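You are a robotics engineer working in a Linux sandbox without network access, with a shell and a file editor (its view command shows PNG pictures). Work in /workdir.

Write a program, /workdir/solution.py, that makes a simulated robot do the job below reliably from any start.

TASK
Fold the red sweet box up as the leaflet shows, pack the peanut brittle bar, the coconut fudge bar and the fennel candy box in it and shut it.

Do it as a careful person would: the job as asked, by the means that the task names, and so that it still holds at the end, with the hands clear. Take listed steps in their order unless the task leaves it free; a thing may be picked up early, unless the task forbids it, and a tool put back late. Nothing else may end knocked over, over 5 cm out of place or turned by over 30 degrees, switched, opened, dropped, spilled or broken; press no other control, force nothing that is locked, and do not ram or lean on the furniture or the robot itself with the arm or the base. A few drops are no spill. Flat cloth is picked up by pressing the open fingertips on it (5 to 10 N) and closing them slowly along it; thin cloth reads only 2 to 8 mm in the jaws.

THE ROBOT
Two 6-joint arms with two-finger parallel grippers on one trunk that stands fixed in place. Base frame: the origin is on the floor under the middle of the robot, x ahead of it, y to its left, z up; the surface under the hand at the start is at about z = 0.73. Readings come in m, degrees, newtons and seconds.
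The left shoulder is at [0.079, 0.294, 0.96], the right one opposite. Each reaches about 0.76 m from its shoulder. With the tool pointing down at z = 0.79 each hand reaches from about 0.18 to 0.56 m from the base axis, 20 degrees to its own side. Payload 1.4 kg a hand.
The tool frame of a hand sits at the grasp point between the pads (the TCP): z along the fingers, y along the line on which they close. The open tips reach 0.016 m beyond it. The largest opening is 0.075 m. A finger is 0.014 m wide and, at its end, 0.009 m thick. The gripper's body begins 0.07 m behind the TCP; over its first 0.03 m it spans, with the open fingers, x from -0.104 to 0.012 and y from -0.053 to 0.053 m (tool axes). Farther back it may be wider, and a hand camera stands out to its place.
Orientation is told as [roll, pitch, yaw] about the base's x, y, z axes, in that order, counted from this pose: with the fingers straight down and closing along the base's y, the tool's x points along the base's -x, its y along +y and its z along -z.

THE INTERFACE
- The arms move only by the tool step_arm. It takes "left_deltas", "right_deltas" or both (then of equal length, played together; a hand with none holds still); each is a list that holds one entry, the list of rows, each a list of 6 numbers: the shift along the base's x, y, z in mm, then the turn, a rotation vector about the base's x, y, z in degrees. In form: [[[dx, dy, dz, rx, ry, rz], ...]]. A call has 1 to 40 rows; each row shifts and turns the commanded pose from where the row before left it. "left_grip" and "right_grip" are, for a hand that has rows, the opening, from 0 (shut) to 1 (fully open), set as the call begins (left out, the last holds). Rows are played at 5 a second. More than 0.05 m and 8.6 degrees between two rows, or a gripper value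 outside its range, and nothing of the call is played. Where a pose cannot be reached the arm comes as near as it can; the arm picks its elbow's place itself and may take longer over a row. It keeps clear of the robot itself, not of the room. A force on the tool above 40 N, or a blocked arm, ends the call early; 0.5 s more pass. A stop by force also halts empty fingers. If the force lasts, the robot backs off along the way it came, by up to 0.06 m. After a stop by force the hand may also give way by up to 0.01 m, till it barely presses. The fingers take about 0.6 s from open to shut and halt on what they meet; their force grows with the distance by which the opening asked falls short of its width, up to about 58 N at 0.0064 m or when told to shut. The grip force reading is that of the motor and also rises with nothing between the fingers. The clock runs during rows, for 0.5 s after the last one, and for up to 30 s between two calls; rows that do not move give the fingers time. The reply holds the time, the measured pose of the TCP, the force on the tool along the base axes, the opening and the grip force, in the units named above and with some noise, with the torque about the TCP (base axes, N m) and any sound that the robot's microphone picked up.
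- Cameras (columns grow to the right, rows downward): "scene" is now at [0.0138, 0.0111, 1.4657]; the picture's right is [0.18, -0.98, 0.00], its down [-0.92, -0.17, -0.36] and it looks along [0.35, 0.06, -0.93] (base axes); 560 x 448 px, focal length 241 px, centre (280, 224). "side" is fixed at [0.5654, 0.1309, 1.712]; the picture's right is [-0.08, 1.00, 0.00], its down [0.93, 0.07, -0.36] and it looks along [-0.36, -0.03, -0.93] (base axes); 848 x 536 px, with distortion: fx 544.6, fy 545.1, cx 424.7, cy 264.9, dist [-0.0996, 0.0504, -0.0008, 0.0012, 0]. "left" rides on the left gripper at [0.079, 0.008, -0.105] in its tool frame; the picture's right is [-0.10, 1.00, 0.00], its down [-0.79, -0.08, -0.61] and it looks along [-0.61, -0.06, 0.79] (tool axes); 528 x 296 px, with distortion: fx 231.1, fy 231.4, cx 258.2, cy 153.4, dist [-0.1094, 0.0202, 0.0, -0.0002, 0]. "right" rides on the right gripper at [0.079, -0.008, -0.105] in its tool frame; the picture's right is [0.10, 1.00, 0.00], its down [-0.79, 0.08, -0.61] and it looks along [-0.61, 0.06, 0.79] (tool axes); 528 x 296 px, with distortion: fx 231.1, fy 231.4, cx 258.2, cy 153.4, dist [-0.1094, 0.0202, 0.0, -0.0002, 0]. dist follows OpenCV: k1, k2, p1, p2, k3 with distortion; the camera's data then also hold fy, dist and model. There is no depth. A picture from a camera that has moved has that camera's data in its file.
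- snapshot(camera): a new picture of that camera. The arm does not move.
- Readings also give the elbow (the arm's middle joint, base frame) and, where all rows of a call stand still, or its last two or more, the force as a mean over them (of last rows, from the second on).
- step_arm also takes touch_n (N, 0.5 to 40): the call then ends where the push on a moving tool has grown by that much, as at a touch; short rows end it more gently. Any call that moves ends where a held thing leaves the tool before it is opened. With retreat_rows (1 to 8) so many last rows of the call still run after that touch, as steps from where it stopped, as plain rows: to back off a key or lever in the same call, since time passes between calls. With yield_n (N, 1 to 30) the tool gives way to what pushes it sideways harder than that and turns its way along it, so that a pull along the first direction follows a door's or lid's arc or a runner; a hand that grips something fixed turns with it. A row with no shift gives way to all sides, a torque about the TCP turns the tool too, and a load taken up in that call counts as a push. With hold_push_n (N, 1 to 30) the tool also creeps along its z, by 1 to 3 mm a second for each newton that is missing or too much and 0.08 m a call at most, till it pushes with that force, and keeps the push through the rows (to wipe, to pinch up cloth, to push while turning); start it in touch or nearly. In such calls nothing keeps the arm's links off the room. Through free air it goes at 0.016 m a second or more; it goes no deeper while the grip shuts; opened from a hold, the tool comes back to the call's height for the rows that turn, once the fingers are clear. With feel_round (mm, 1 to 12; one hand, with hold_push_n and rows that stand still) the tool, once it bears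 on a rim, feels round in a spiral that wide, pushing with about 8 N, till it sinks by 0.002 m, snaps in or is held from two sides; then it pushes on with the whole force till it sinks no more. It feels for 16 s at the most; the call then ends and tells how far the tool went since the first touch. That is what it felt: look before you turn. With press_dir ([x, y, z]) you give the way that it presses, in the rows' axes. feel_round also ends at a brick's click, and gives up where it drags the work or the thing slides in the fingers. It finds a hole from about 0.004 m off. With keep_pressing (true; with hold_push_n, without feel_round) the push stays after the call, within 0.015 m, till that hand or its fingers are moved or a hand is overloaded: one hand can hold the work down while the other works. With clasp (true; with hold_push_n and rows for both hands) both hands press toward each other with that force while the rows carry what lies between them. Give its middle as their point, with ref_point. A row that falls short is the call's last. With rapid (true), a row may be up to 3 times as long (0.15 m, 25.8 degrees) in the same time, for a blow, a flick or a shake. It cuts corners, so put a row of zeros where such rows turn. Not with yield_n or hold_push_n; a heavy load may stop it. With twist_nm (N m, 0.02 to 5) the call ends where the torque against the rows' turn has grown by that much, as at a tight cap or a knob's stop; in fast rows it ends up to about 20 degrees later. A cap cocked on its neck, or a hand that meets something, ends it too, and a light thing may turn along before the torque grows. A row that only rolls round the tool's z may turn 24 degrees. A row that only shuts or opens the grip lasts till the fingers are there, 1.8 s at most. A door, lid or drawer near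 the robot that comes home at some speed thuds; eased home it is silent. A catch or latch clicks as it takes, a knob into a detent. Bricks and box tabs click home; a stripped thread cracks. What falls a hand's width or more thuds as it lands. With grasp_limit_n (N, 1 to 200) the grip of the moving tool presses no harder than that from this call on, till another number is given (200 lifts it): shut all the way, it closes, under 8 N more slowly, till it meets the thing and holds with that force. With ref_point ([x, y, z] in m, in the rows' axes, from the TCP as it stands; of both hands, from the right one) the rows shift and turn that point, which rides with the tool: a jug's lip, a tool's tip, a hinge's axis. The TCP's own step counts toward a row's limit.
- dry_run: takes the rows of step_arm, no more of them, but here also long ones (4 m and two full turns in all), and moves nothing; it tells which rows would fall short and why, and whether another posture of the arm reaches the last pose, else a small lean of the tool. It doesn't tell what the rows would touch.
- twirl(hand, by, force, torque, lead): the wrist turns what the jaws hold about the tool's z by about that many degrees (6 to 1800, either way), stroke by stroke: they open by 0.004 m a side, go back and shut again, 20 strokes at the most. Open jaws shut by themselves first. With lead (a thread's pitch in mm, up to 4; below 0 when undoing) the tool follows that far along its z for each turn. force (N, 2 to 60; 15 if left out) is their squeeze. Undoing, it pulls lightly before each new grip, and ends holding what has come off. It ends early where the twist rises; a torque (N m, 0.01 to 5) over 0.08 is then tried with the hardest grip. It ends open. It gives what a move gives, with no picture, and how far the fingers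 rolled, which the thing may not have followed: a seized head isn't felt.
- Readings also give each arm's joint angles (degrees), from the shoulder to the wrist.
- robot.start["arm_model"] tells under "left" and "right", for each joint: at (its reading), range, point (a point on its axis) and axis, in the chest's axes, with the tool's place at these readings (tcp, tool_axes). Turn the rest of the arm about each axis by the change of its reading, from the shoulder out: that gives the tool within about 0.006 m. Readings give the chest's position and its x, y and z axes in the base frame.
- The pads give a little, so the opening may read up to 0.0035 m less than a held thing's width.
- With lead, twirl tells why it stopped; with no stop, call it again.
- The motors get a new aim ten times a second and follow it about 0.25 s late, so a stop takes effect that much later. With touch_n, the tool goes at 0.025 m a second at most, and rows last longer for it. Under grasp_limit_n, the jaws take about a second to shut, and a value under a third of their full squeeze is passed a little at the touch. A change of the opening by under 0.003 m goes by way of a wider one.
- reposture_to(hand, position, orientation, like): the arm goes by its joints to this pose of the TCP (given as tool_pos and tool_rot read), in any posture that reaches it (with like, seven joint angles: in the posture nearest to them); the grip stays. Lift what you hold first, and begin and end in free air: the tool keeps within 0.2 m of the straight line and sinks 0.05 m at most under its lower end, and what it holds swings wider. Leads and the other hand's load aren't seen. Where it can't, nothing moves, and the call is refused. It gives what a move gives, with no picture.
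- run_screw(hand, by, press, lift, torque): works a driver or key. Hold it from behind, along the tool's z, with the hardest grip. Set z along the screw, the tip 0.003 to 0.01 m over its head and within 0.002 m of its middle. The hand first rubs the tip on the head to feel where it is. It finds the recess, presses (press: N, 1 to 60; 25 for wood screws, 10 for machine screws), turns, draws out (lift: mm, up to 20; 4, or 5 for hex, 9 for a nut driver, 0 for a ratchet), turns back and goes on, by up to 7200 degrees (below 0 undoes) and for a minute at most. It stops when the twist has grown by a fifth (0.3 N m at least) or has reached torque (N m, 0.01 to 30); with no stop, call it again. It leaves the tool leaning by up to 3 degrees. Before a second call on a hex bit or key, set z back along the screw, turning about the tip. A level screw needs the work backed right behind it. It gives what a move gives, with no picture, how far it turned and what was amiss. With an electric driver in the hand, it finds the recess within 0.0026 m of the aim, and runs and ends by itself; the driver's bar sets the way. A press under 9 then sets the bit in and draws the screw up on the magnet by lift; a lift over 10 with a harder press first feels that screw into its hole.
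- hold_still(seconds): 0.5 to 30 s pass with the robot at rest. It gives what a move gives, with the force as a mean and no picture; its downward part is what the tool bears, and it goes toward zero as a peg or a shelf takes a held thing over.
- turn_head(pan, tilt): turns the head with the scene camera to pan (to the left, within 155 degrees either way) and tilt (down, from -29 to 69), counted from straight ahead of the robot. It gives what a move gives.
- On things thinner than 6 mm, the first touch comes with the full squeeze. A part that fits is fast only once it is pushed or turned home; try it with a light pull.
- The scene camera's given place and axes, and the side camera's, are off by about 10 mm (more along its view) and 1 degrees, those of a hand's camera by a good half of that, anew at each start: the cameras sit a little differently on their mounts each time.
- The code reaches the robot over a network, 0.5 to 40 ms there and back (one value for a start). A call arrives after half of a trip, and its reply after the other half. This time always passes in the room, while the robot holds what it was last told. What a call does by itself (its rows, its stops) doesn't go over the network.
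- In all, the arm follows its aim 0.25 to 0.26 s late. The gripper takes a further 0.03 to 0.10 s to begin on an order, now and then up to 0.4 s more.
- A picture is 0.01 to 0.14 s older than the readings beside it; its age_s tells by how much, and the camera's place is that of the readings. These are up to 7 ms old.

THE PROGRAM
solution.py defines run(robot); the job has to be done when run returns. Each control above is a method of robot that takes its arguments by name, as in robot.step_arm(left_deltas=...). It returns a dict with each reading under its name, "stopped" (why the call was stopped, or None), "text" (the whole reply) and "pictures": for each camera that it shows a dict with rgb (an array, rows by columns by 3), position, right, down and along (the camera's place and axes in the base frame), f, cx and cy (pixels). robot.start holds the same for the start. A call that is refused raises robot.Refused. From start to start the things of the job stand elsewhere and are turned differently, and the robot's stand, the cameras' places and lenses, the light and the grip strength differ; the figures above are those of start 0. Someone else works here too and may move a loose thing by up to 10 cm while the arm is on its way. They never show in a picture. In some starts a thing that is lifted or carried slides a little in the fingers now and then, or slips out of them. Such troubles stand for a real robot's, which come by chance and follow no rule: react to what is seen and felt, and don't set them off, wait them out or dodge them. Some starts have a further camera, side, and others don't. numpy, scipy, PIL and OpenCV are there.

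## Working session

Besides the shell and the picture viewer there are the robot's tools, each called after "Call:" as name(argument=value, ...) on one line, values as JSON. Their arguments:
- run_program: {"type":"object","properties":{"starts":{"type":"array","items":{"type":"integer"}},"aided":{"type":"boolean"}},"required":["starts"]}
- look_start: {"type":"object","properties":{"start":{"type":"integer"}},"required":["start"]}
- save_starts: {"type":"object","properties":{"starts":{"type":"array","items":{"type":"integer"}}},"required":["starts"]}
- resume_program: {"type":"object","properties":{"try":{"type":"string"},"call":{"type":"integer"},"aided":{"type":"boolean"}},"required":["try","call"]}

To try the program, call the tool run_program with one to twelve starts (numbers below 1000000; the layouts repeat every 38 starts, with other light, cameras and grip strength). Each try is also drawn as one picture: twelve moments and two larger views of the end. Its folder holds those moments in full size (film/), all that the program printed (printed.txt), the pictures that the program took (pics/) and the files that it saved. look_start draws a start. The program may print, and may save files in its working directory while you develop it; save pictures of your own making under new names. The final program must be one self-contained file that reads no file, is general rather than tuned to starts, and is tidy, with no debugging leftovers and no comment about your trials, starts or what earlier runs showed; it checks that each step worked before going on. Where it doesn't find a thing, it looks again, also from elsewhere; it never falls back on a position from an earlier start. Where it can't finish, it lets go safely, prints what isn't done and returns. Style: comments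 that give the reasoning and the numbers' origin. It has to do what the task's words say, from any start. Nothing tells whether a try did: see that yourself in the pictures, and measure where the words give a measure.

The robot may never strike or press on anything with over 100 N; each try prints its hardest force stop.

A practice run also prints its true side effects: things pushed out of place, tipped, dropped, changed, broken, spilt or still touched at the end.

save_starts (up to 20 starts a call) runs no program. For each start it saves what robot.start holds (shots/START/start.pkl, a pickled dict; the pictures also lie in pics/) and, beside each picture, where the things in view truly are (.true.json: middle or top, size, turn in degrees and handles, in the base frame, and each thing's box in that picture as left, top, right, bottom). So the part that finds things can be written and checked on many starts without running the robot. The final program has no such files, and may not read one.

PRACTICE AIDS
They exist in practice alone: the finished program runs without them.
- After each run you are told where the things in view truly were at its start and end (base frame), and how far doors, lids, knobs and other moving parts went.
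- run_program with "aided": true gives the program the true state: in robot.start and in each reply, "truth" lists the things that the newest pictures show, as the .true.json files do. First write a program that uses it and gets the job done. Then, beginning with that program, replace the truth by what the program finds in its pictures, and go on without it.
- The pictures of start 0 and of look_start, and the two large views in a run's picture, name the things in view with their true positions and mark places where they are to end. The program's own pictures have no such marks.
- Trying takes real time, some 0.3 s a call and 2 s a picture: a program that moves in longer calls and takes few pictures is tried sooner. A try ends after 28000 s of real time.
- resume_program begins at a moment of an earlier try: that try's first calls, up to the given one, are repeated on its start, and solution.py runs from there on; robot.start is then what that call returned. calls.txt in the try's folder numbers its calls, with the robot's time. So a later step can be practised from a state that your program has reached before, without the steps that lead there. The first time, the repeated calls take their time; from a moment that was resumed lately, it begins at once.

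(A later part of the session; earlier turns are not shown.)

```bash
cd /workdir; ls; wc -l src/*; cat src/10*.py src/20*.py
```

```text
__pycache__
a.txt
b.txt
build.py
built.py
core.py
dev.py
dp.py
e.py
e1_walls.py
ed.py
f0.txt
f16.txt
f28.txt
f3.txt
f31.txt
fake.py
feas.py
ff.sh
geo.py
lg.py
lib0.py
lk.py
model.py
mont.py
p93.py
pics
plan.py
runs
shots
solution.py
solution_dev.py
src
src_091
src_092
src_095
start0
survey.py
t1.py
t10.py
t11.py
t12.py
t13.py
t14.py
t15.py
t16.py
t17.py
t18.py
t19.py
t2.py
t20.py
t21.py
t22.py
t23.py
t24.py
t25.py
t26.py
t27.py
t28.py
t29.py
t3.py
t30.py
t31.py
t32.py
t33.py
t34.py
t35.py
t36.py
t37.py
t38.py
t39.py
t4.py
t40.py
t41.py
t42.py
t43.py
t44.py
t45.py
t46.py
t47.py
t48.py
t49.py
t5.py
t50.py
t51.py
t52.py
t6.py
t60.py
t61.py
t62.py
t63.py
t64.py
t65.py
t66.py
t67.py
t68.py
t69.py
t7.py
t8.py
t9.py
v
vis0.py
vw.py
   179 src/10_geometry.py
   100 src/20_blank.py
   163 src/30_arm.py
   304 src/40_hand.py
   380 src/50_sight.py
   306 src/60_job.py
   278 src/70_place.py
   140 src/75_sweets.py
   491 src/80_fold.py
    47 src/90_run.py
  2388 total
"""Fold the red sweet box (a roll-end tray with a tuck lid), pack the three sweets in it and shut it.

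Lengths are in mm, angles in degrees, forces in N. The world frame is the robot's base frame with z = 0 on the
table. Poses are 4 x 4 matrices, and most functions take whole arrays of them.

The box frame has its origin in the middle of the box's floor, y toward the lid and x toward the right side wall.
The box is symmetric, so every move is written for the right hand and the right side; the left hand plays it mirrored.
"""
from functools import partial

import cv2
import numpy as np
from scipy.ndimage import distance_transform_edt, map_coordinates
from scipy.optimize import least_squares
from scipy.spatial import cKDTree
from scipy.spatial.transform import Rotation

DEG = np.pi / 180
TABLE = 730                 # height of the table in the base frame
RIGHT, LEFT = 1, -1
EYE = np.eye(4)
X, Y, Z = np.eye(3)


class Trouble(Exception):
    """A step did not go as planned: the hands let go, and the program looks again before it goes on."""


class OutOfReach(Trouble):
    """An arm could not get where it was sent."""


# ---------------------------------------------------------------------------------------------------- geometry

def sin(a):
    return np.sin(a * DEG)


def cos(a):
    return np.cos(a * DEG)


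def atan2(y, x):
    return np.arctan2(y, x) / DEG


def wrap(a):
    return (a + 180) % 360 - 180


def norm(v):
    return np.linalg.norm(v, axis=-1)


def unit(v):
    return v / np.maximum(norm(v), 1e-9)[..., None]


def dot(a, b):
    return (a * b).sum(-1)


def vector(*parts):
    return np.stack(np.broadcast_arrays(*parts), -1).astype(float)


def twist(axis, point=(0, 0, 0)):
    """Generator of the turns about a line."""
    matrix = np.zeros((4, 4))
    matrix[:3, :3] = np.cross(np.eye(3), axis)
    matrix[:3, 3] = -matrix[:3, :3] @ point
    return matrix


def screw(generator, angle):
    angle = np.asarray(angle)[..., None, None]
    return EYE + sin(angle) * generator + (1 - cos(angle)) * (generator @ generator)


TWISTS = [twist(axis) for axis in (X, Y, Z)]


def rx(angle):
    return screw(TWISTS[0], angle)


def ry(angle):
    return screw(TWISTS[1], angle)


def rz(angle):
    return screw(TWISTS[2], angle)


def shift(offset):
    pose = np.tile(EYE, np.shape(offset)[:-1] + (1, 1))
    pose[..., :3, 3] = offset
    return pose


def frame(x, y, z, origin=(0, 0, 0)):
    pose = shift(origin + 0. * z)
    pose[..., :3, :3] = np.stack([x, y, z], -1)
    return pose


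def nudge(step):
    """Pose from a shift and a rotation vector (six numbers)."""
    pose = shift(step[..., :3])
    turns = Rotation.from_rotvec(step[..., 3:].reshape(-1, 3), degrees=True)
    pose[..., :3, :3] = turns.as_matrix().reshape(pose[..., :3, :3].shape)
    return pose


def difference(a, b):
    """The shift and the rotation vector that lead from pose b to pose a."""
    turn = a[..., :3, :3] @ np.swapaxes(b[..., :3, :3], -1, -2)
    turn = Rotation.from_matrix(turn.reshape(-1, 3, 3)).as_rotvec(degrees=True).reshape(turn.shape[:-1])
    return np.concatenate([a[..., :3, 3] - b[..., :3, 3], turn], -1)


def between(a, b, t):
    """Poses on the straight way from a to b."""
    part = nudge(np.multiply.outer(t, difference(b, a)))
    part[..., :3, :3] = part[..., :3, :3] @ a[:3, :3]
    part[..., :3, 3] += a[:3, 3]
    return part


inv = np.linalg.inv


def put(pose, points):
    """Points (one, or rows of them) carried by a pose or by an array of poses."""
    if np.ndim(points) == 1:
        return pose[..., :3, :3] @ points + pose[..., :3, 3]
    return points @ np.swapaxes(pose[..., :3, :3], -1, -2) + pose[..., None, :3, 3]


def lying(x, y, yaw):
    """Pose of a thing on the table."""
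    return shift(vector(x, y, 0)) @ rz(yaw)


def place_of(pose):
    return vector(pose[..., 0, 3], pose[..., 1, 3], atan2(pose[..., 1, 0], pose[..., 0, 0]))


def hull_of(points):
    """The outline of some points, seen from above."""
    return cv2.convexHull(points[:, :2].astype(np.float32))[:, 0]


class Grid:
    """Square cells over a rectangle; arrays over it are indexed by x, then y."""

    def __init__(self, low, high, cell):
        self.low, self.cell = np.array(low, float), cell
        xs, ys = (np.arange(a, b, cell) for a, b in zip(low, high))
        self.points = vector(xs[:, None], ys, 0)
        self.shape = np.array(self.points.shape[:2])

    def index(self, points):
        return (points[..., :2] - self.low) / self.cell

    def read(self, values, points):
        i = np.clip(np.rint(self.index(points)).astype(int), 0, self.shape - 1)
        return values[i[..., 0], i[..., 1]]

    def fill(self, *outlines):
        mask = np.zeros(self.shape, np.uint8)
        for outline in outlines:
            cv2.fillPoly(mask, [np.rint(16 * self.index(outline)[:, ::-1]).astype(np.int32)], 1, shift=4)
        return mask > 0

    def distance(self, mask):
        """Distance from the marked cells; negative among them."""
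        return self.cell * (distance_transform_edt(~mask) - distance_transform_edt(mask)).astype(np.float32)


# ---------------------------------------------------------------------------------------------------- the box

CARD = 3                    # thickness; the creases turn about the card's middle


def mirrored(outline):
    return [(-x, y) for x, y in outline[::-1]]


def whole(half):
    return half + mirrored(half)


# The flat blank, measured in rectified pictures. For each panel: its parent, a point of its crease, the direction
# from the crease to its free end, and its outline (counterclockwise). Angles are 0 when flat, positive folded in.
EAR = [(89.9, 62.8), (142, 62.8), (145.3, 65.5), (145.3, 106), (123, 119.5), (89.9, 122.5)]
PANELS = {
    'base': (None, (0, 59), -Y, whole([(93.3, -59), (93.3, 59)])),      # the lid's weight can rock the box back
    'front': ('base', (0, -59), -Y, whole([(0, -113.5), (7.4, -116.6), (10.5, -124), (89.9, -123.5), (89.9, -59)])),
    'back': ('base', (0, 59), Y, whole([(89.9, 59), (89.9, 123.8)])),
    'lid': ('back', (0, 123.8), Y, whole([(82, 123.8), (82, 238.5)])),
    'flap': ('lid', (0, 238.5), Y, whole([(78.3, 238.5), (78.3, 279), (75.8, 288), (69, 294.8), (60, 297.3)])),
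}
SIDE_PANELS = {
    'front ear': ('front', (89.9, 0), X, [(x, -y) for x, y in EAR[::-1]]),
    'back ear': ('back', (89.9, 0), X, EAR),
    'outer': ('base', (93.3, 0), X, [(93.3, -60.3), (158.3, -60.3), (158.3, 60.3), (93.3, 60.3)]),
    'top': ('outer', (158.3, 0), X, [(158.3, -56), (165.1, -56), (165.1, 56), (158.3, 56)]),
    'inner': ('top', (165.1, 0), X, [(165.1, -56), (228.5, -54), (228.5, 54), (165.1, 56)]),
    'wing': ('lid', (82, 0), X, [(82, 126.5), (95, 129.5), (108, 137.5), (124, 153.5), (138.5, 175),
                                 (138.5, 212.5), (82, 232)]),
}


def on_side(name, side):
    return 'left ' + name if side == LEFT and name in SIDE_PANELS else name


PANELS |= SIDE_PANELS
PANELS |= {on_side(name, LEFT): (on_side(parent, LEFT), (-x, y), -out, mirrored(outline))
           for name, (parent, (x, y), out, outline) in SIDE_PANELS.items()}
NAMES = list(PANELS)
PARENTS = [NAMES.index(parent or 'base') for parent, _, _, _ in PANELS.values()]
OUTLINES = [vector(*np.transpose(outline), CARD / 2) for _, _, _, outline in PANELS.values()]
CREASES = np.array([twist(np.cross(out, Z), (*point, CARD / 2)) for _, point, out, _ in PANELS.values()])
RIDES_ON = np.eye(len(NAMES), dtype=bool)           # [i, j]: panel i moves when crease j turns
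for child, parent in enumerate(PARENTS):
    RIDES_ON[child] |= RIDES_ON[parent]

SHEET = Grid((-290, -185), (290, 360), 1)
OUTSIDE = [SHEET.distance(SHEET.fill(outline)) for outline in OUTLINES]      # in-plane distance from each panel
MIDDLE = np.array([0, 59, 0.])                      # the flat blank's centre of area


def frames(angles):
    """For each panel, the pose that takes it from the flat blank to its folded place in the box frame."""
    poses = screw(CREASES, [angles.get(name, 0) for name in NAMES])
    for child in range(1, len(NAMES)):
        poses[child] = poses[PARENTS[child]] @ poses[child]
    return poses


def panel(name, angles):
    return frames(angles)[NAMES.index(name)]


def corners(angles):
    return np.vstack([put(pose, outline) for pose, outline in zip(frames(angles), OUTLINES)])


def card_distance(points, angles):
    """Distance from points in the box frame to the nearest panel."""
    nearest = np.inf
    for pose, outside in zip(inv(frames(angles)), OUTSIDE):
        flat = put(pose, points)
        nearest = np.minimum(nearest, np.hypot(np.maximum(SHEET.read(outside, flat), 0), flat[..., 2] - CARD / 2))
    return nearest - CARD / 2


def edge_samples(spacing):
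    """Points along all panel outlines, with their outward normals and their panels' numbers."""
    rows = []
    for number, outline in enumerate(OUTLINES):
        for a, b in zip(outline, np.roll(outline, -1, 0)):
            count = int(norm(b - a) / spacing)
            rows += [(*(a + (b - a) * (i + .5) / count), *np.cross(unit(b - a), Z), number) for i in range(count)]
    rows = np.array(rows)
    return rows[:, :3], rows[:, 3:6], rows[:, 6].astype(int)


EDGE_POINTS, EDGE_NORMALS, EDGE_PANELS = edge_samples(6)
EDGE_IS_CUT = np.min([SHEET.read(outside, EDGE_POINTS + 2 * EDGE_NORMALS) for outside in OUTSIDE], 0) > 0


def rim(angles):
    """Points every 24 mm along the card's cut edges, in the box frame."""
    poses, points = frames(angles)[EDGE_PANELS[EDGE_IS_CUT][::4]], EDGE_POINTS[EDGE_IS_CUT][::4]
    return dot(poses[:, :3, :3], points[:, None]) + poses[:, :3, 3]
```

```bash
cd /workdir; cat src/30*.py src/40*.py
```

```text
# ---------------------------------------------------------------------------------------------------- the arms

TIP = np.array([0, 0, 16.])         # middle of the fingertips, in the tool frame

# The joints are soft. These figures, per joint from the shoulder out, were fitted to the hand cameras' true places.
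FRICTION = np.array([.27, .85, .6, .5, .42, .45])       # how far a moving joint trails its command
SAG = np.array([.03, -.1, .35, -.2, 0, .03])            # where it rests, counted from its command
SOFTNESS = 1 / DEG / np.array([72, 65, 80, 12, 12.5, 12.5])     # degrees for each N m of outer load
FLEX = np.array([0, .05, .01, .48, .86, .71])           # unread bending, degrees for each N m of the arm's weight
GIVE = np.array([.06, .07, .06, .07, .11, .1])          # unread share of the lag behind the command
MASSES = np.array([0, 1.4, 1, .5, .4, .6])              # kg, the link after each joint

# What differs from start to start, with its mean and spread: the six joints' zeros, the shift and turn of the
# shoulder, and the shift and turn of the tool.
ERROR_MEAN = np.array([0, 0, .3, 0, 0, 0, 0, 0, 0, 0, -.85, 0, 1.65, 0, 0, 0, 0, 0])
ERROR_SPREAD = np.array([.3, .4, .4, 3, 2, 3, 12, 4, 4, .2, .3, .2, .5, .5, .5, .3, .3, .3])


class Arm:
    """Where an arm truly is, and which commands put it where it should be."""

    def __init__(self, side, start):
        self.side, self.name = side, 'right' if side == RIGHT else 'left'
        model = start['arm_model'][self.name]
        self.live = [0, 1, 3, 4, 5, 6]                  # the third of the seven listed joints is a dummy
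        chest = Z * (1000 * start['chest position'][2] - TABLE)
        self.axes = unit(np.array(model['axis'], float)[self.live])
        self.pivots = 1000 * np.array(model['point'])[self.live] + chest
        self.twists = np.array([twist(axis, point) for axis, point in zip(self.axes, self.pivots)])
        self.zero = np.array(model['at'])[self.live]
        self.low, self.high = np.array(model['range'], float)[self.live].T
        self.low[2] = 17                                # the elbow is straight at 14 degrees
        left, _, right = np.linalg.svd(np.array(model['tool_axes']))
        self.tool = frame(*(left @ right), 1000 * np.array(model['tcp']) + chest)
        self.errors = ERROR_MEAN.copy()
        self.read(start)
        self.reset()

    def read(self, reply):
        roll, pitch, yaw = reply[self.name + '_tool_rot']
        position = 1000 * np.array(reply[self.name + '_tool_pos']) - TABLE * Z
        self.reported = shift(position) @ rz(yaw) @ ry(pitch) @ rx(roll) @ ry(180)
        # The joints are told to 0.1 degree only, so they are trimmed to fit the finer tool position.
        self.listed = reply[self.name + '_joint angles']
        joints = np.array(self.listed)[self.live]
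        pose, axes, points = self.forward(joints)
        lever = np.cross(axes, pose[:3, 3] - points) * DEG
        self.joints = joints + lever @ np.linalg.solve(lever.T @ lever + 12 * np.eye(3), position - pose[:3, 3])
        self.width = 1000 * reply[self.name + '_gripper_width']

    def reset(self):
        """After a stop the robot takes the measured pose as its command."""
        self.command, self.commanded = self.reported, self.joints
        self.planned, self.lead = self.joints, np.zeros(6)
        self.aim = self.pose()
        self.force, self.point = np.zeros(3), np.zeros(3)

    def forward(self, joints):
        """The ideal arm's tool pose, joint axes and a point on each axis."""
        links = screw(self.twists, joints - self.zero)
        for i in range(1, 6):
            links[..., i, :, :] = links[..., i - 1, :, :] @ links[..., i, :, :]
        axes = dot(links[..., :3, :3], self.axes[:, None])
        points = dot(links[..., :3, :3], self.pivots[:, None]) + links[..., :3, 3]
        return links[..., 5, :, :] @ self.tool, axes, points

    def true(self, joints, lag=0, errors=None):
        """Like forward, with the arm's errors and its bending under its own weight."""
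        errors = self.errors if errors is None else errors
        pose, axes, points = self.forward(joints)
        centres = (points + points[..., [0, 2, 3, 4, 4, 5], :]) / 2
        centres[..., 4, :], centres[..., 5, :] = points[..., 5, :], put(pose, -100 * Z)
        outward = np.triu(np.ones((6, 6))) * MASSES
        weight = -9.81e-3 * np.cross(axes, outward @ centres - outward.sum(1)[:, None] * points)[..., 2]
        lag = lag + np.zeros(6)
        play = .2 * np.tanh(lag / .17) * (np.arange(6) == 0)        # backlash of the first joint
        pose, axes, points = self.forward(joints + errors[..., :6] + FLEX * weight + GIVE * lag + play)
        shoulder = shift(self.pivots[0]) @ nudge(errors[..., 6:12]) @ shift(-self.pivots[0])
        return shoulder @ pose @ nudge(errors[..., 12:]), axes, points

    def pose(self):
        return self.true(self.joints, self.joints - self.commanded)[0]

    def inverse(self, pose):
        """Joint readings for tool poses in closed form, good to a degree or so. The lengths are the arm model's."""
        x, y, z = np.moveaxis(pose[..., :3, :3], -1, 0)
        wrist = put(pose, np.array([-44, 0, -166.3])) - self.errors[6:9] - (*self.pivots[0, :2], self.pivots[1, 2])
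        bearing = atan2(wrist[..., 1], wrist[..., 0])
        out, across = vector(cos(bearing), sin(bearing), 0), vector(-sin(bearing), cos(bearing), 0)
        pitch = atan2(dot(z, out), z[..., 2]) % 360
        ahead = cos(pitch)[..., None] * out - sin(pitch)[..., None] * Z
        u, v = norm(wrist[..., :2]) - 20 - 74 * sin(pitch), wrist[..., 2] - 74 * cos(pitch)
        upper, fore, crook = 264, np.hypot(60, 245), atan2(60, 245)
        stretch = (u * u + v * v - upper ** 2 - fore ** 2) / (2 * upper * fore)
        bend = np.arccos(np.clip(stretch, -1, 1)) / DEG
        shoulder = atan2(u, v) - atan2(fore * sin(bend), upper + fore * cos(bend))
        elbow = bend + crook
        joints = vector(self.side * bearing, shoulder, elbow - 200 * np.maximum(stretch - 1, 0),
                        pitch - shoulder - elbow, np.arccos(np.clip(self.side * dot(z, across), -1, 1)) / DEG,
                        self.side * atan2(-dot(ahead, y), dot(ahead, x)))
        return joints - self.errors[:6]

    def margin(self, joints):
        """Degrees to the nearest joint limit. Those of a nearly straight elbow give little reach, and count half."""
        to_limits = np.minimum(joints - self.low, self.high - joints)[..., [0, 1, 3, 4, 5]].min(-1)
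        return np.minimum(to_limits, np.minimum((joints[..., 2] - 25) / 2, self.high[2] - joints[..., 2]))

    def solve(self, poses, lag=0, joints=None):
        """Joint readings at which the tool truly has these poses, and by how much each pose is missed."""
        joints = self.inverse(poses) if joints is None else joints
        weights = np.array([1, 1, 1, 3.5, 3.5, 3.5])                # a degree counts as 3.5 mm
        for _ in range(10):
            joints = np.clip(joints, self.low + .6, self.high - .6)
            pose, axes, points = self.true(joints, lag)
            miss = difference(poses, pose) * weights
            if np.abs(miss).max() < .05:
                break
            effect = np.concatenate([np.cross(axes, pose[..., None, :3, 3] - points) * DEG, axes], -1) * weights
            pull = dot(effect, miss[..., None, :])
            effect[np.where(pull > 0, self.high - joints, joints - self.low) < .61] = 0     # it stays at its limit
            damping = .003 + .04 * norm(miss)[..., None, None]      # keeps a stretched arm from overshooting
            normal = effect @ np.swapaxes(effect, -1, -2) + damping * np.eye(6)
            joints = joints + np.clip(np.linalg.solve(normal, effect @ miss[..., None])[..., 0], -15, 15)
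        return np.clip(joints, self.low + .6, self.high - .6), norm(miss)

    def torques(self, joints, force, point):
        """N m at each joint for a force at a point of the tool."""
        pose, axes, points = self.forward(joints)
        return np.cross(axes, put(pose, point)[..., None, :] - points) @ force / 1000

    def pressing(self, poses, force):
        """The poses that have to be commanded for the fingertips to press down with this force."""
        joints = self.inverse(poses)
        return self.true(joints + SOFTNESS * self.torques(joints, -force * Z, TIP))[0]

    def rows(self, poses, force, point):
        """Rows for step_arm that take the tool through the poses while its push changes to the given force.

        Each joint is commanded ahead by its friction, in the direction in which it moves, and by its share of the
        force: that is all that makes the soft arm arrive within a millimetre, or press with a known force.
        """
        joints, miss = self.solve(poses, -self.lead)
        if miss.max() > 20:
            raise OutOfReach(f'the {self.name} arm cannot reach')
        share = np.linspace(0, 1, len(poses) + 1)[1:, None]
        load = SOFTNESS * ((1 - share) * self.torques(joints, self.force, self.point)
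                           + share * self.torques(joints, force, point))
        joints = self.solve(poses, -self.lead - load, joints)[0]
        pressing = self.force.any()
        last = self.planned if pressing else self.joints
        leads = [self.lead if pressing else self.commanded - self.joints + SAG]
        for change in np.diff(np.vstack([last, joints]), axis=0):
            leads.append(np.clip(leads[-1] + 4 * change, -FRICTION, FRICTION))
        joints = self.solve(poses, -np.array(leads[1:]) - load, joints)[0]
        commanded = np.clip(joints + leads[1:] + load - SAG, self.low + .6, self.high - .6)
        commands = np.concatenate([[self.command], self.forward(commanded)[0]])
        self.command, self.commanded, self.planned, self.lead = commands[-1], commanded[-1], joints[-1], leads[-1]
        self.aim, self.force, self.point = poses[-1], force, point
        rows = difference(commands[1:], commands[:-1])
        parts = 1 + np.maximum(norm(rows[:, :3]) / 49, norm(rows[:, 3:]) / 8.5).astype(int)     # a row's limits
        return np.repeat(rows / parts[:, None], parts, 0)

# ---------------------------------------------------------------------------------------------------- the hands

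DOWN = frame(-Y, -X, -Z)            # in the box frame: fingers down, closing along x, the camera toward the front
FLIP = np.diag([1., -1, 1, 1])      # keeps a mirrored tool frame right-handed
OPEN = 75
ARM_GAP = 160                       # the robot stops an arm whose middle line comes this near to the other's
BEAM = np.array([(-200, -420, 95), (165, 420, 170)])        # the plate that the arms stand on; it can overhang the table


def finger_points(spacing, length):
    """Points on the finger at +y when the jaws are shut: a blunt tip, and a gusset that grows toward the tool's -x."""
    zs, backs, thicknesses = np.transpose([(-55, -65, 19), (-40, -52, 19), (-26, -41, 13), (-13, -30, 9),
                                           (0, -19, 9), (8, -11, 9), (16, -5, 9)])
    return np.array([(x, y, z) for z in np.arange(16, -length, -spacing)
                     for back in [np.interp(z, zs, backs)] for x in np.linspace(back, 6, 2 + int((6 - back) / spacing / 2))
                     for y in (0, np.interp(z, zs, thicknesses))])


def block(low, high, spacing):
    """Points on the surface of a cuboid."""
    axes = [np.linspace(a, b, 2 + int((b - a) / spacing)) for a, b in zip(low, high)]
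    points = vector(*np.meshgrid(*axes)).reshape(-1, 3)
    return points[((points == low) | (points == high)).any(1)]


FINGER = finger_points(9, 70)
BODY = block((-104, -53, -100), (12, 53, -70), 22)
WRIST = block((-80, -36, -190), (-10, 36, -125), 40)
CAMERA = put(shift(vector(79, 0, -105)) @ ry(-37.6), block((-21, -21, -25), (21, 21, 0), 30))
BALLS = np.array([(-45, 0, -85, 58), (-45, 0, -125, 52), (-44, 0, -166, 52), (75, 0, -115, 28),
                  (0, 0, 5, 12), (-25, 0, -40, 35)], float)         # the hand in rough: centres and radii


def hand_parts(width):
    finger = FINGER + Y * width / 2
    return [finger, finger * (1, -1, 1), BODY, WRIST, CAMERA]


def tilted(lean, pitch, yaw=0):
    """Tool axes in the box frame: its body leans toward +x and pitches to the front; at yaw 90 the camera is at +x."""
    return ry(lean) @ rx(pitch) @ rz(yaw) @ DOWN


def at(place, turn, point=TIP):
    """The pose with these axes that has a point of the tool at the place."""
    return shift(np.asarray(place, float)) @ turn @ shift(-np.asarray(point, float))


def moved(pose, offset):
    return shift(np.asarray(offset, float)) @ pose


def backed(pose, distance):
    return pose @ shift(-distance * Z)


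def ramp(a, b, count):
    """Evenly spaced values after a, up to b."""
    return np.linspace(a, b, count + 1)[1:]


class Hand(Arm):
    """go and travel take world poses; move and approach take poses in the box frame, mirrored for the left hand."""

    def __init__(self, job, side):
        super().__init__(side, job.robot.start)
        self.job, self.mirror = job, np.diag([side, 1., 1, 1])
        self.flip = EYE if side == RIGHT else FLIP
        self.mount = inv(self.reported) @ camera_pose(job.robot.start['pictures'][self.name])
        self.load = np.zeros((0, 3))                # points of a sweet in the jaws
        self.holding = None                         # the grip with which it holds the box

    @property
    def other(self):
        return self.job.hands[-self.side]

    @property
    def angles(self):
        """The box's fold angles as this hand sees them: its own side is the right one."""
        swap = {on_side(name, a): on_side(name, a * self.side) for name in SIDE_PANELS for a in (RIGHT, LEFT)}
        return {name: self.job.angles[swap.get(name, name)] for name in NAMES}

    def expect(self, *outcomes):
        self.job.expect(*[{on_side(name, self.side): angle for name, angle in outcome.items()} for outcome in outcomes])

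    def world(self, poses, box=None):
        return (self.job.box if box is None else box) @ self.mirror @ poses @ self.flip

    def local(self, poses):
        return self.mirror @ inv(self.job.box) @ poses @ self.flip

    def here(self):
        return self.local(self.pose())

    def there(self):
        return self.local(self.aim)

    def go(self, *poses, grip=None, squeeze=200, force=None, point=TIP, step=30, turn=7, wait=0):
        """Move in straight lines through the poses, by at most step mm and turn degrees a row.

        force is what the given point of the tool presses with at the end; a plain number presses down.
        """
        way, last = [], self.aim
        for pose in np.concatenate([np.reshape(part, (-1, 4, 4)) for part in poses or [last]]):
            change = difference(pose, last)
            way += list(between(last, pose, ramp(0, 1, 1 + int(max(norm(change[:3]) / step, norm(change[3:]) / turn)))))
            last = pose
        if force is None:
            force, point = self.force, self.point
        force = -force * Z if np.isscalar(force) else force
        way += [last] * (int(norm(force - self.force) / 4) - len(way))      # a quicker rise trips the force stop
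        extras = {} if grip is None else {self.name + '_grip': min(grip / OPEN, 1), 'grasp_limit_n': squeeze}
        rows = np.vstack([self.rows(np.array(way), force, np.asarray(point, float)), np.zeros((wait, 6))])
        for first in range(0, len(rows), 40):
            reply = self.job.call('step_arm', **{self.name + '_deltas': [rows[first:first + 40].tolist()]}, **extras)
            if any('out of reach' in key for key in reply):
                self.settle()
                raise OutOfReach(f'the {self.name} hand fell short')
            if reply['stopped']:
                # Card that slides off a fingertip stops a call too. That is harmless, but both arms go slack.
                holder = self.other.aim, self.other.force, self.other.point
                self.reset()
                self.other.reset()
                if 'left the tool' not in reply['stopped']:
                    raise Trouble(reply['stopped'])
                if self.other.holding:
                    self.other.go(holder[0], force=holder[1], point=holder[2])
                nearest = norm(difference(np.array(way), self.aim) * (1, 1, 1, 3, 3, 3)).argmin()
                return self.go(way[nearest:], grip=grip, squeeze=squeeze, force=force, point=point, step=step, wait=wait)
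        return reply

    def settle(self):
        """Command the present pose outright. After rows that fell short, the robot's command is not what they add up to."""
        pose, listed = self.reported, list(self.listed)
        self.reset()
        self.job.call('reposture_to', hand=self.name, position=((pose[:3, 3] + TABLE * Z) / 1000).tolist(), like=listed,
                      orientation=Rotation.from_matrix((pose @ ry(180))[:3, :3]).as_euler('xyz', True).tolist())

    def lag(self):
        """How far the tool is from its aim; a degree counts as 3 mm."""
        return norm(difference(self.aim, self.pose()) * (1, 1, 1, 3, 3, 3))

    def move(self, *poses, force=None, point=TIP, **options):
        if force is not None and not np.isscalar(force):
            force = (self.job.box @ self.mirror)[:3, :3] @ force
        return self.go(*map(self.world, poses), force=force, point=put(self.flip, np.asarray(point, float)), **options)

    def insist(self, point, direction, most=8):
        """Push harder along a direction of the box frame until the point has got to its aim. Returns the push."""
        way = (self.job.box @ self.mirror)[:3, :3] @ direction
        point = put(self.flip, np.asarray(point, float))
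        for _ in range(3):
            short = (put(self.aim, point) - put(self.pose(), point)) @ way
            softness = 1000 * DEG * SOFTNESS @ self.torques(self.joints, way, point) ** 2       # mm for each N
            force = self.force + way * short / softness
            if abs(short) < 2.5 or norm(force) > most:
                break
            self.go(force=force, point=point)
        return self.force @ way

    # ---- keeping clear

    def links(self, joints):
        """Points along the arm's middle line, from the elbow to the wrist."""
        pose, _, points = self.forward(joints)
        nodes = np.stack([points[..., 2, :], points[..., 3, :], put(pose, BALLS[2, :3])], -2)
        return np.array([np.interp((0, .25, .5, .75, 1, 1.5, 2), range(3), row) for row in np.eye(3)]).T @ nodes

    def points(self, poses, width):
        return put(poses, np.vstack([*hand_parts(width), self.load]))

    def bulk(self):
        """The hand and the forearm where they are now, as convex sets of points."""
        links, cube = self.links(self.joints), block((-45,) * 3, (45,) * 3, 99)
        return ([put(self.pose(), part) for part in hand_parts(self.width)]
                + [np.vstack([a + cube, b + cube]) for a, b in zip(links, links[1:])])

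    def elbow_room(self, poses):
        """Distance of the hand from the room's things and from where the robot refuses to go, as dry runs map it."""
        centres, radii = put(poses, BALLS[:, :3]), BALLS[:, 3]
        beyond = np.maximum(BEAM[0] - centres, centres - BEAM[1])
        beam = norm(np.maximum(beyond, 0)) + np.minimum(beyond.max(-1), 0)
        shoulder = norm(centres - (*self.pivots[0, :2], 220)) - 60
        mast = norm(centres[..., :2]) - 15
        return (np.min([beam, shoulder, mast, self.job.room.clearance(centres)], 0) - radii).min(-1)

    def ease(self, poses):
        """How comfortably the hand has each pose: degrees to a joint's limit, or half the mm to an obstacle."""
        return np.minimum(self.margin(self.inverse(poses)), self.elbow_room(poses) / 2)

    def clearances(self, joints, width):
        """Distances from the table, the card, the other hand, the room and the other arm, and what is wanted of each."""
        poses = self.true(joints)[0]
        points = self.points(poses, width)
        other = self.other
        hand = cKDTree(other.points(other.pose(), other.width)).query(points, distance_upper_bound=60)[0]
        arm = cKDTree(other.links(other.joints)).query(self.links(joints))[0] - ARM_GAP
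        found = vector(points[..., 2].min(-1), self.job.card_distance(points).min(-1), np.minimum(hand.min(-1), 60),
                       self.elbow_room(poses), arm.min(-1))
        return found, np.array([45, 22, 30, 15, 12])

    def travel(self, pose, grip=None):
        """Go to a pose through free air, by the joints; where the direct way is not clear, round by sampled points."""
        goal, miss = self.solve(pose)
        if miss > 10:
            raise OutOfReach(f'the {self.name} arm cannot reach')
        width, ends = self.width if grip is None else grip, np.array([self.planned, goal])
        at_ends, wanted = self.clearances(ends, width)
        best, options = (-np.inf, None), [ends]
        for attempt in range(12):
            for nodes in options:
                counts = 1 + (np.abs(np.diff(nodes, axis=0)).max(-1) / 4).astype(int)
                path = np.vstack([ramp(a, b, count) for a, b, count in zip(nodes, nodes[1:], counts)])
                tips = put(self.forward(np.vstack([ends[0], path]))[0], TIP)
                gone = np.cumsum(norm(np.diff(tips, axis=0)))[:, None]
                # Near its ends a way may be as tight as they are.
                needed = np.minimum(wanted, np.minimum(at_ends[0] + .25 * gone, at_ends[1] + .25 * (gone[-1] - gone)))
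                score = min((self.clearances(path, width)[0] - needed).min(), -2) - len(path) / 50
                best = max(best, (score, path), key=lambda option: option[0])
            if best[0] > -4 - attempt / 2:
                if self.permitted(best[1]):
                    self.go(self.true(best[1])[0], grip=grip, force=0, step=50, turn=8.5)
                    if self.lag() > 18:
                        self.settle()
                        raise OutOfReach(f'the {self.name} arm did not arrive')
                    return
                best = -np.inf, None
            options = [np.vstack([ends[0], *self.detours(pose, 40 + 15 * attempt), goal]) for _ in range(10)]
        raise OutOfReach(f'the {self.name} hand finds no clear way')

    def permitted(self, path):
        """Whether the robot lets the arm pass through these joint angles."""
        commands = np.concatenate([[self.command], self.forward(path[::-1][::1 + len(path) // 40][::-1])[0]])
        rows = difference(commands[1:], commands[:-1])
        return 'fall short' not in self.job.call('dry_run', **{self.name + '_deltas': [rows.tolist()]})['text']

    def detours(self, pose, size):
        """One or two random sets of joint angles above the ends of a way."""
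        rng, ends = self.job.rng, (self.aim, pose)
        if rng.random() < .4:
            ends = [self.true((self.planned + self.inverse(pose)) / 2)[0]]
        for end in ends:
            via = moved(backed(end, rng.uniform(0, size)), rng.normal(0, size / 3, 3) + Z * rng.uniform(0, size))
            yield np.clip(self.inverse(via), np.maximum(self.low + 3, (-180, -90, 25, -90, 0, -120)), self.high - 3)

    def retreat(self):
        """Let go of whatever the fingers touch, and draw them back."""
        self.holding, self.load = None, np.zeros((0, 3))
        self.job.fresh &= not 5 < self.job.angles['back'] < 45      # the box may rock back
        self.go(force=0)
        self.go(grip=max(self.width + 10, 26), wait=3)
        for back, up in ((50, 15), (25, 40), (0, 50)):
            pose = moved(backed(self.aim, back), up * Z)
            if self.ease(pose) > min(self.ease(self.aim), 2):
                return self.go(pose, step=15)

    def approach(self, pose, grip=None):
        self.travel(self.world(pose), grip)

    def upright(self, places, tilt=0, yaw=0):
        """World poses with the fingertips at the places, the camera toward the shoulder and the fingers tilted outward."""
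        away = places - self.pivots[0]
        return at(places, rz(atan2(away[..., 1], away[..., 0])) @ ry(180 - tilt) @ rz(yaw))

    def park(self):
        """Get out of the other hand's way."""
        poses = np.array([self.upright(vector(x, -self.side * y, z), tilt)
                          for z, tilt in ((280, 22), (215, 0)) for y in (350, 305, 260) for x in (290, 250, 330)])
        found, wanted = self.clearances(self.inverse(poses), OPEN)
        pose = poses[np.minimum((found - wanted).min(1), np.minimum(self.ease(poses) - 5, 0)).argmax()]
        if norm(put(self.aim, TIP) - put(pose, TIP)) > 20:
            self.travel(pose)

    def clear_way(self):
        if not self.other.holding:
            self.other.park()

    # ---- looking

    def snap(self):
        view = View(self, self.job.call('snapshot', camera=self.name)['pictures'][self.name])
        self.blind = view.border | shadow(self.mount, *hand_parts(OPEN)[:3])
        return view

    def snap_from(self, pose):
        """A list with the view from there, or an empty one if the hand cannot get there."""
        try:
            self.travel(pose, OPEN)
        except OutOfReach:
            return []
        return [self.snap()]

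    def lookouts(self, points, near, far):
        """Random poses with the camera aimed at the points, their joint angles, and the share of the points in view."""
        rng, count = self.job.rng, 4000
        turns = rz(rng.uniform(0, 360, count)) @ ry(180 - 60 * np.sqrt(rng.random(count))) @ rz(rng.uniform(0, 360, count))
        # The aim lies above the picture's middle, clear of the fingers.
        aims = self.mount @ rx(rng.uniform(0, 22, count)) @ shift(np.outer(rng.uniform(near, far, count), Z))
        poses = shift((points.min(0) + points.max(0)) / 2 - (turns @ aims)[:, :3, 3]) @ turns
        poses = poses[(self.ease(poses) > 8) & ((poses @ self.mount)[:, 0, 3] > 200)][:300]     # not from over the beam
        joints = self.inverse(poses)
        found, wanted = self.clearances(joints, OPEN)
        poses, joints = (values[(found > wanted + 5).all(1)] for values in (poses, joints))
        return poses, joints, 1 - look_up(self.blind, project(EYE, put(inv(poses @ self.mount), points))).mean(-1)
```

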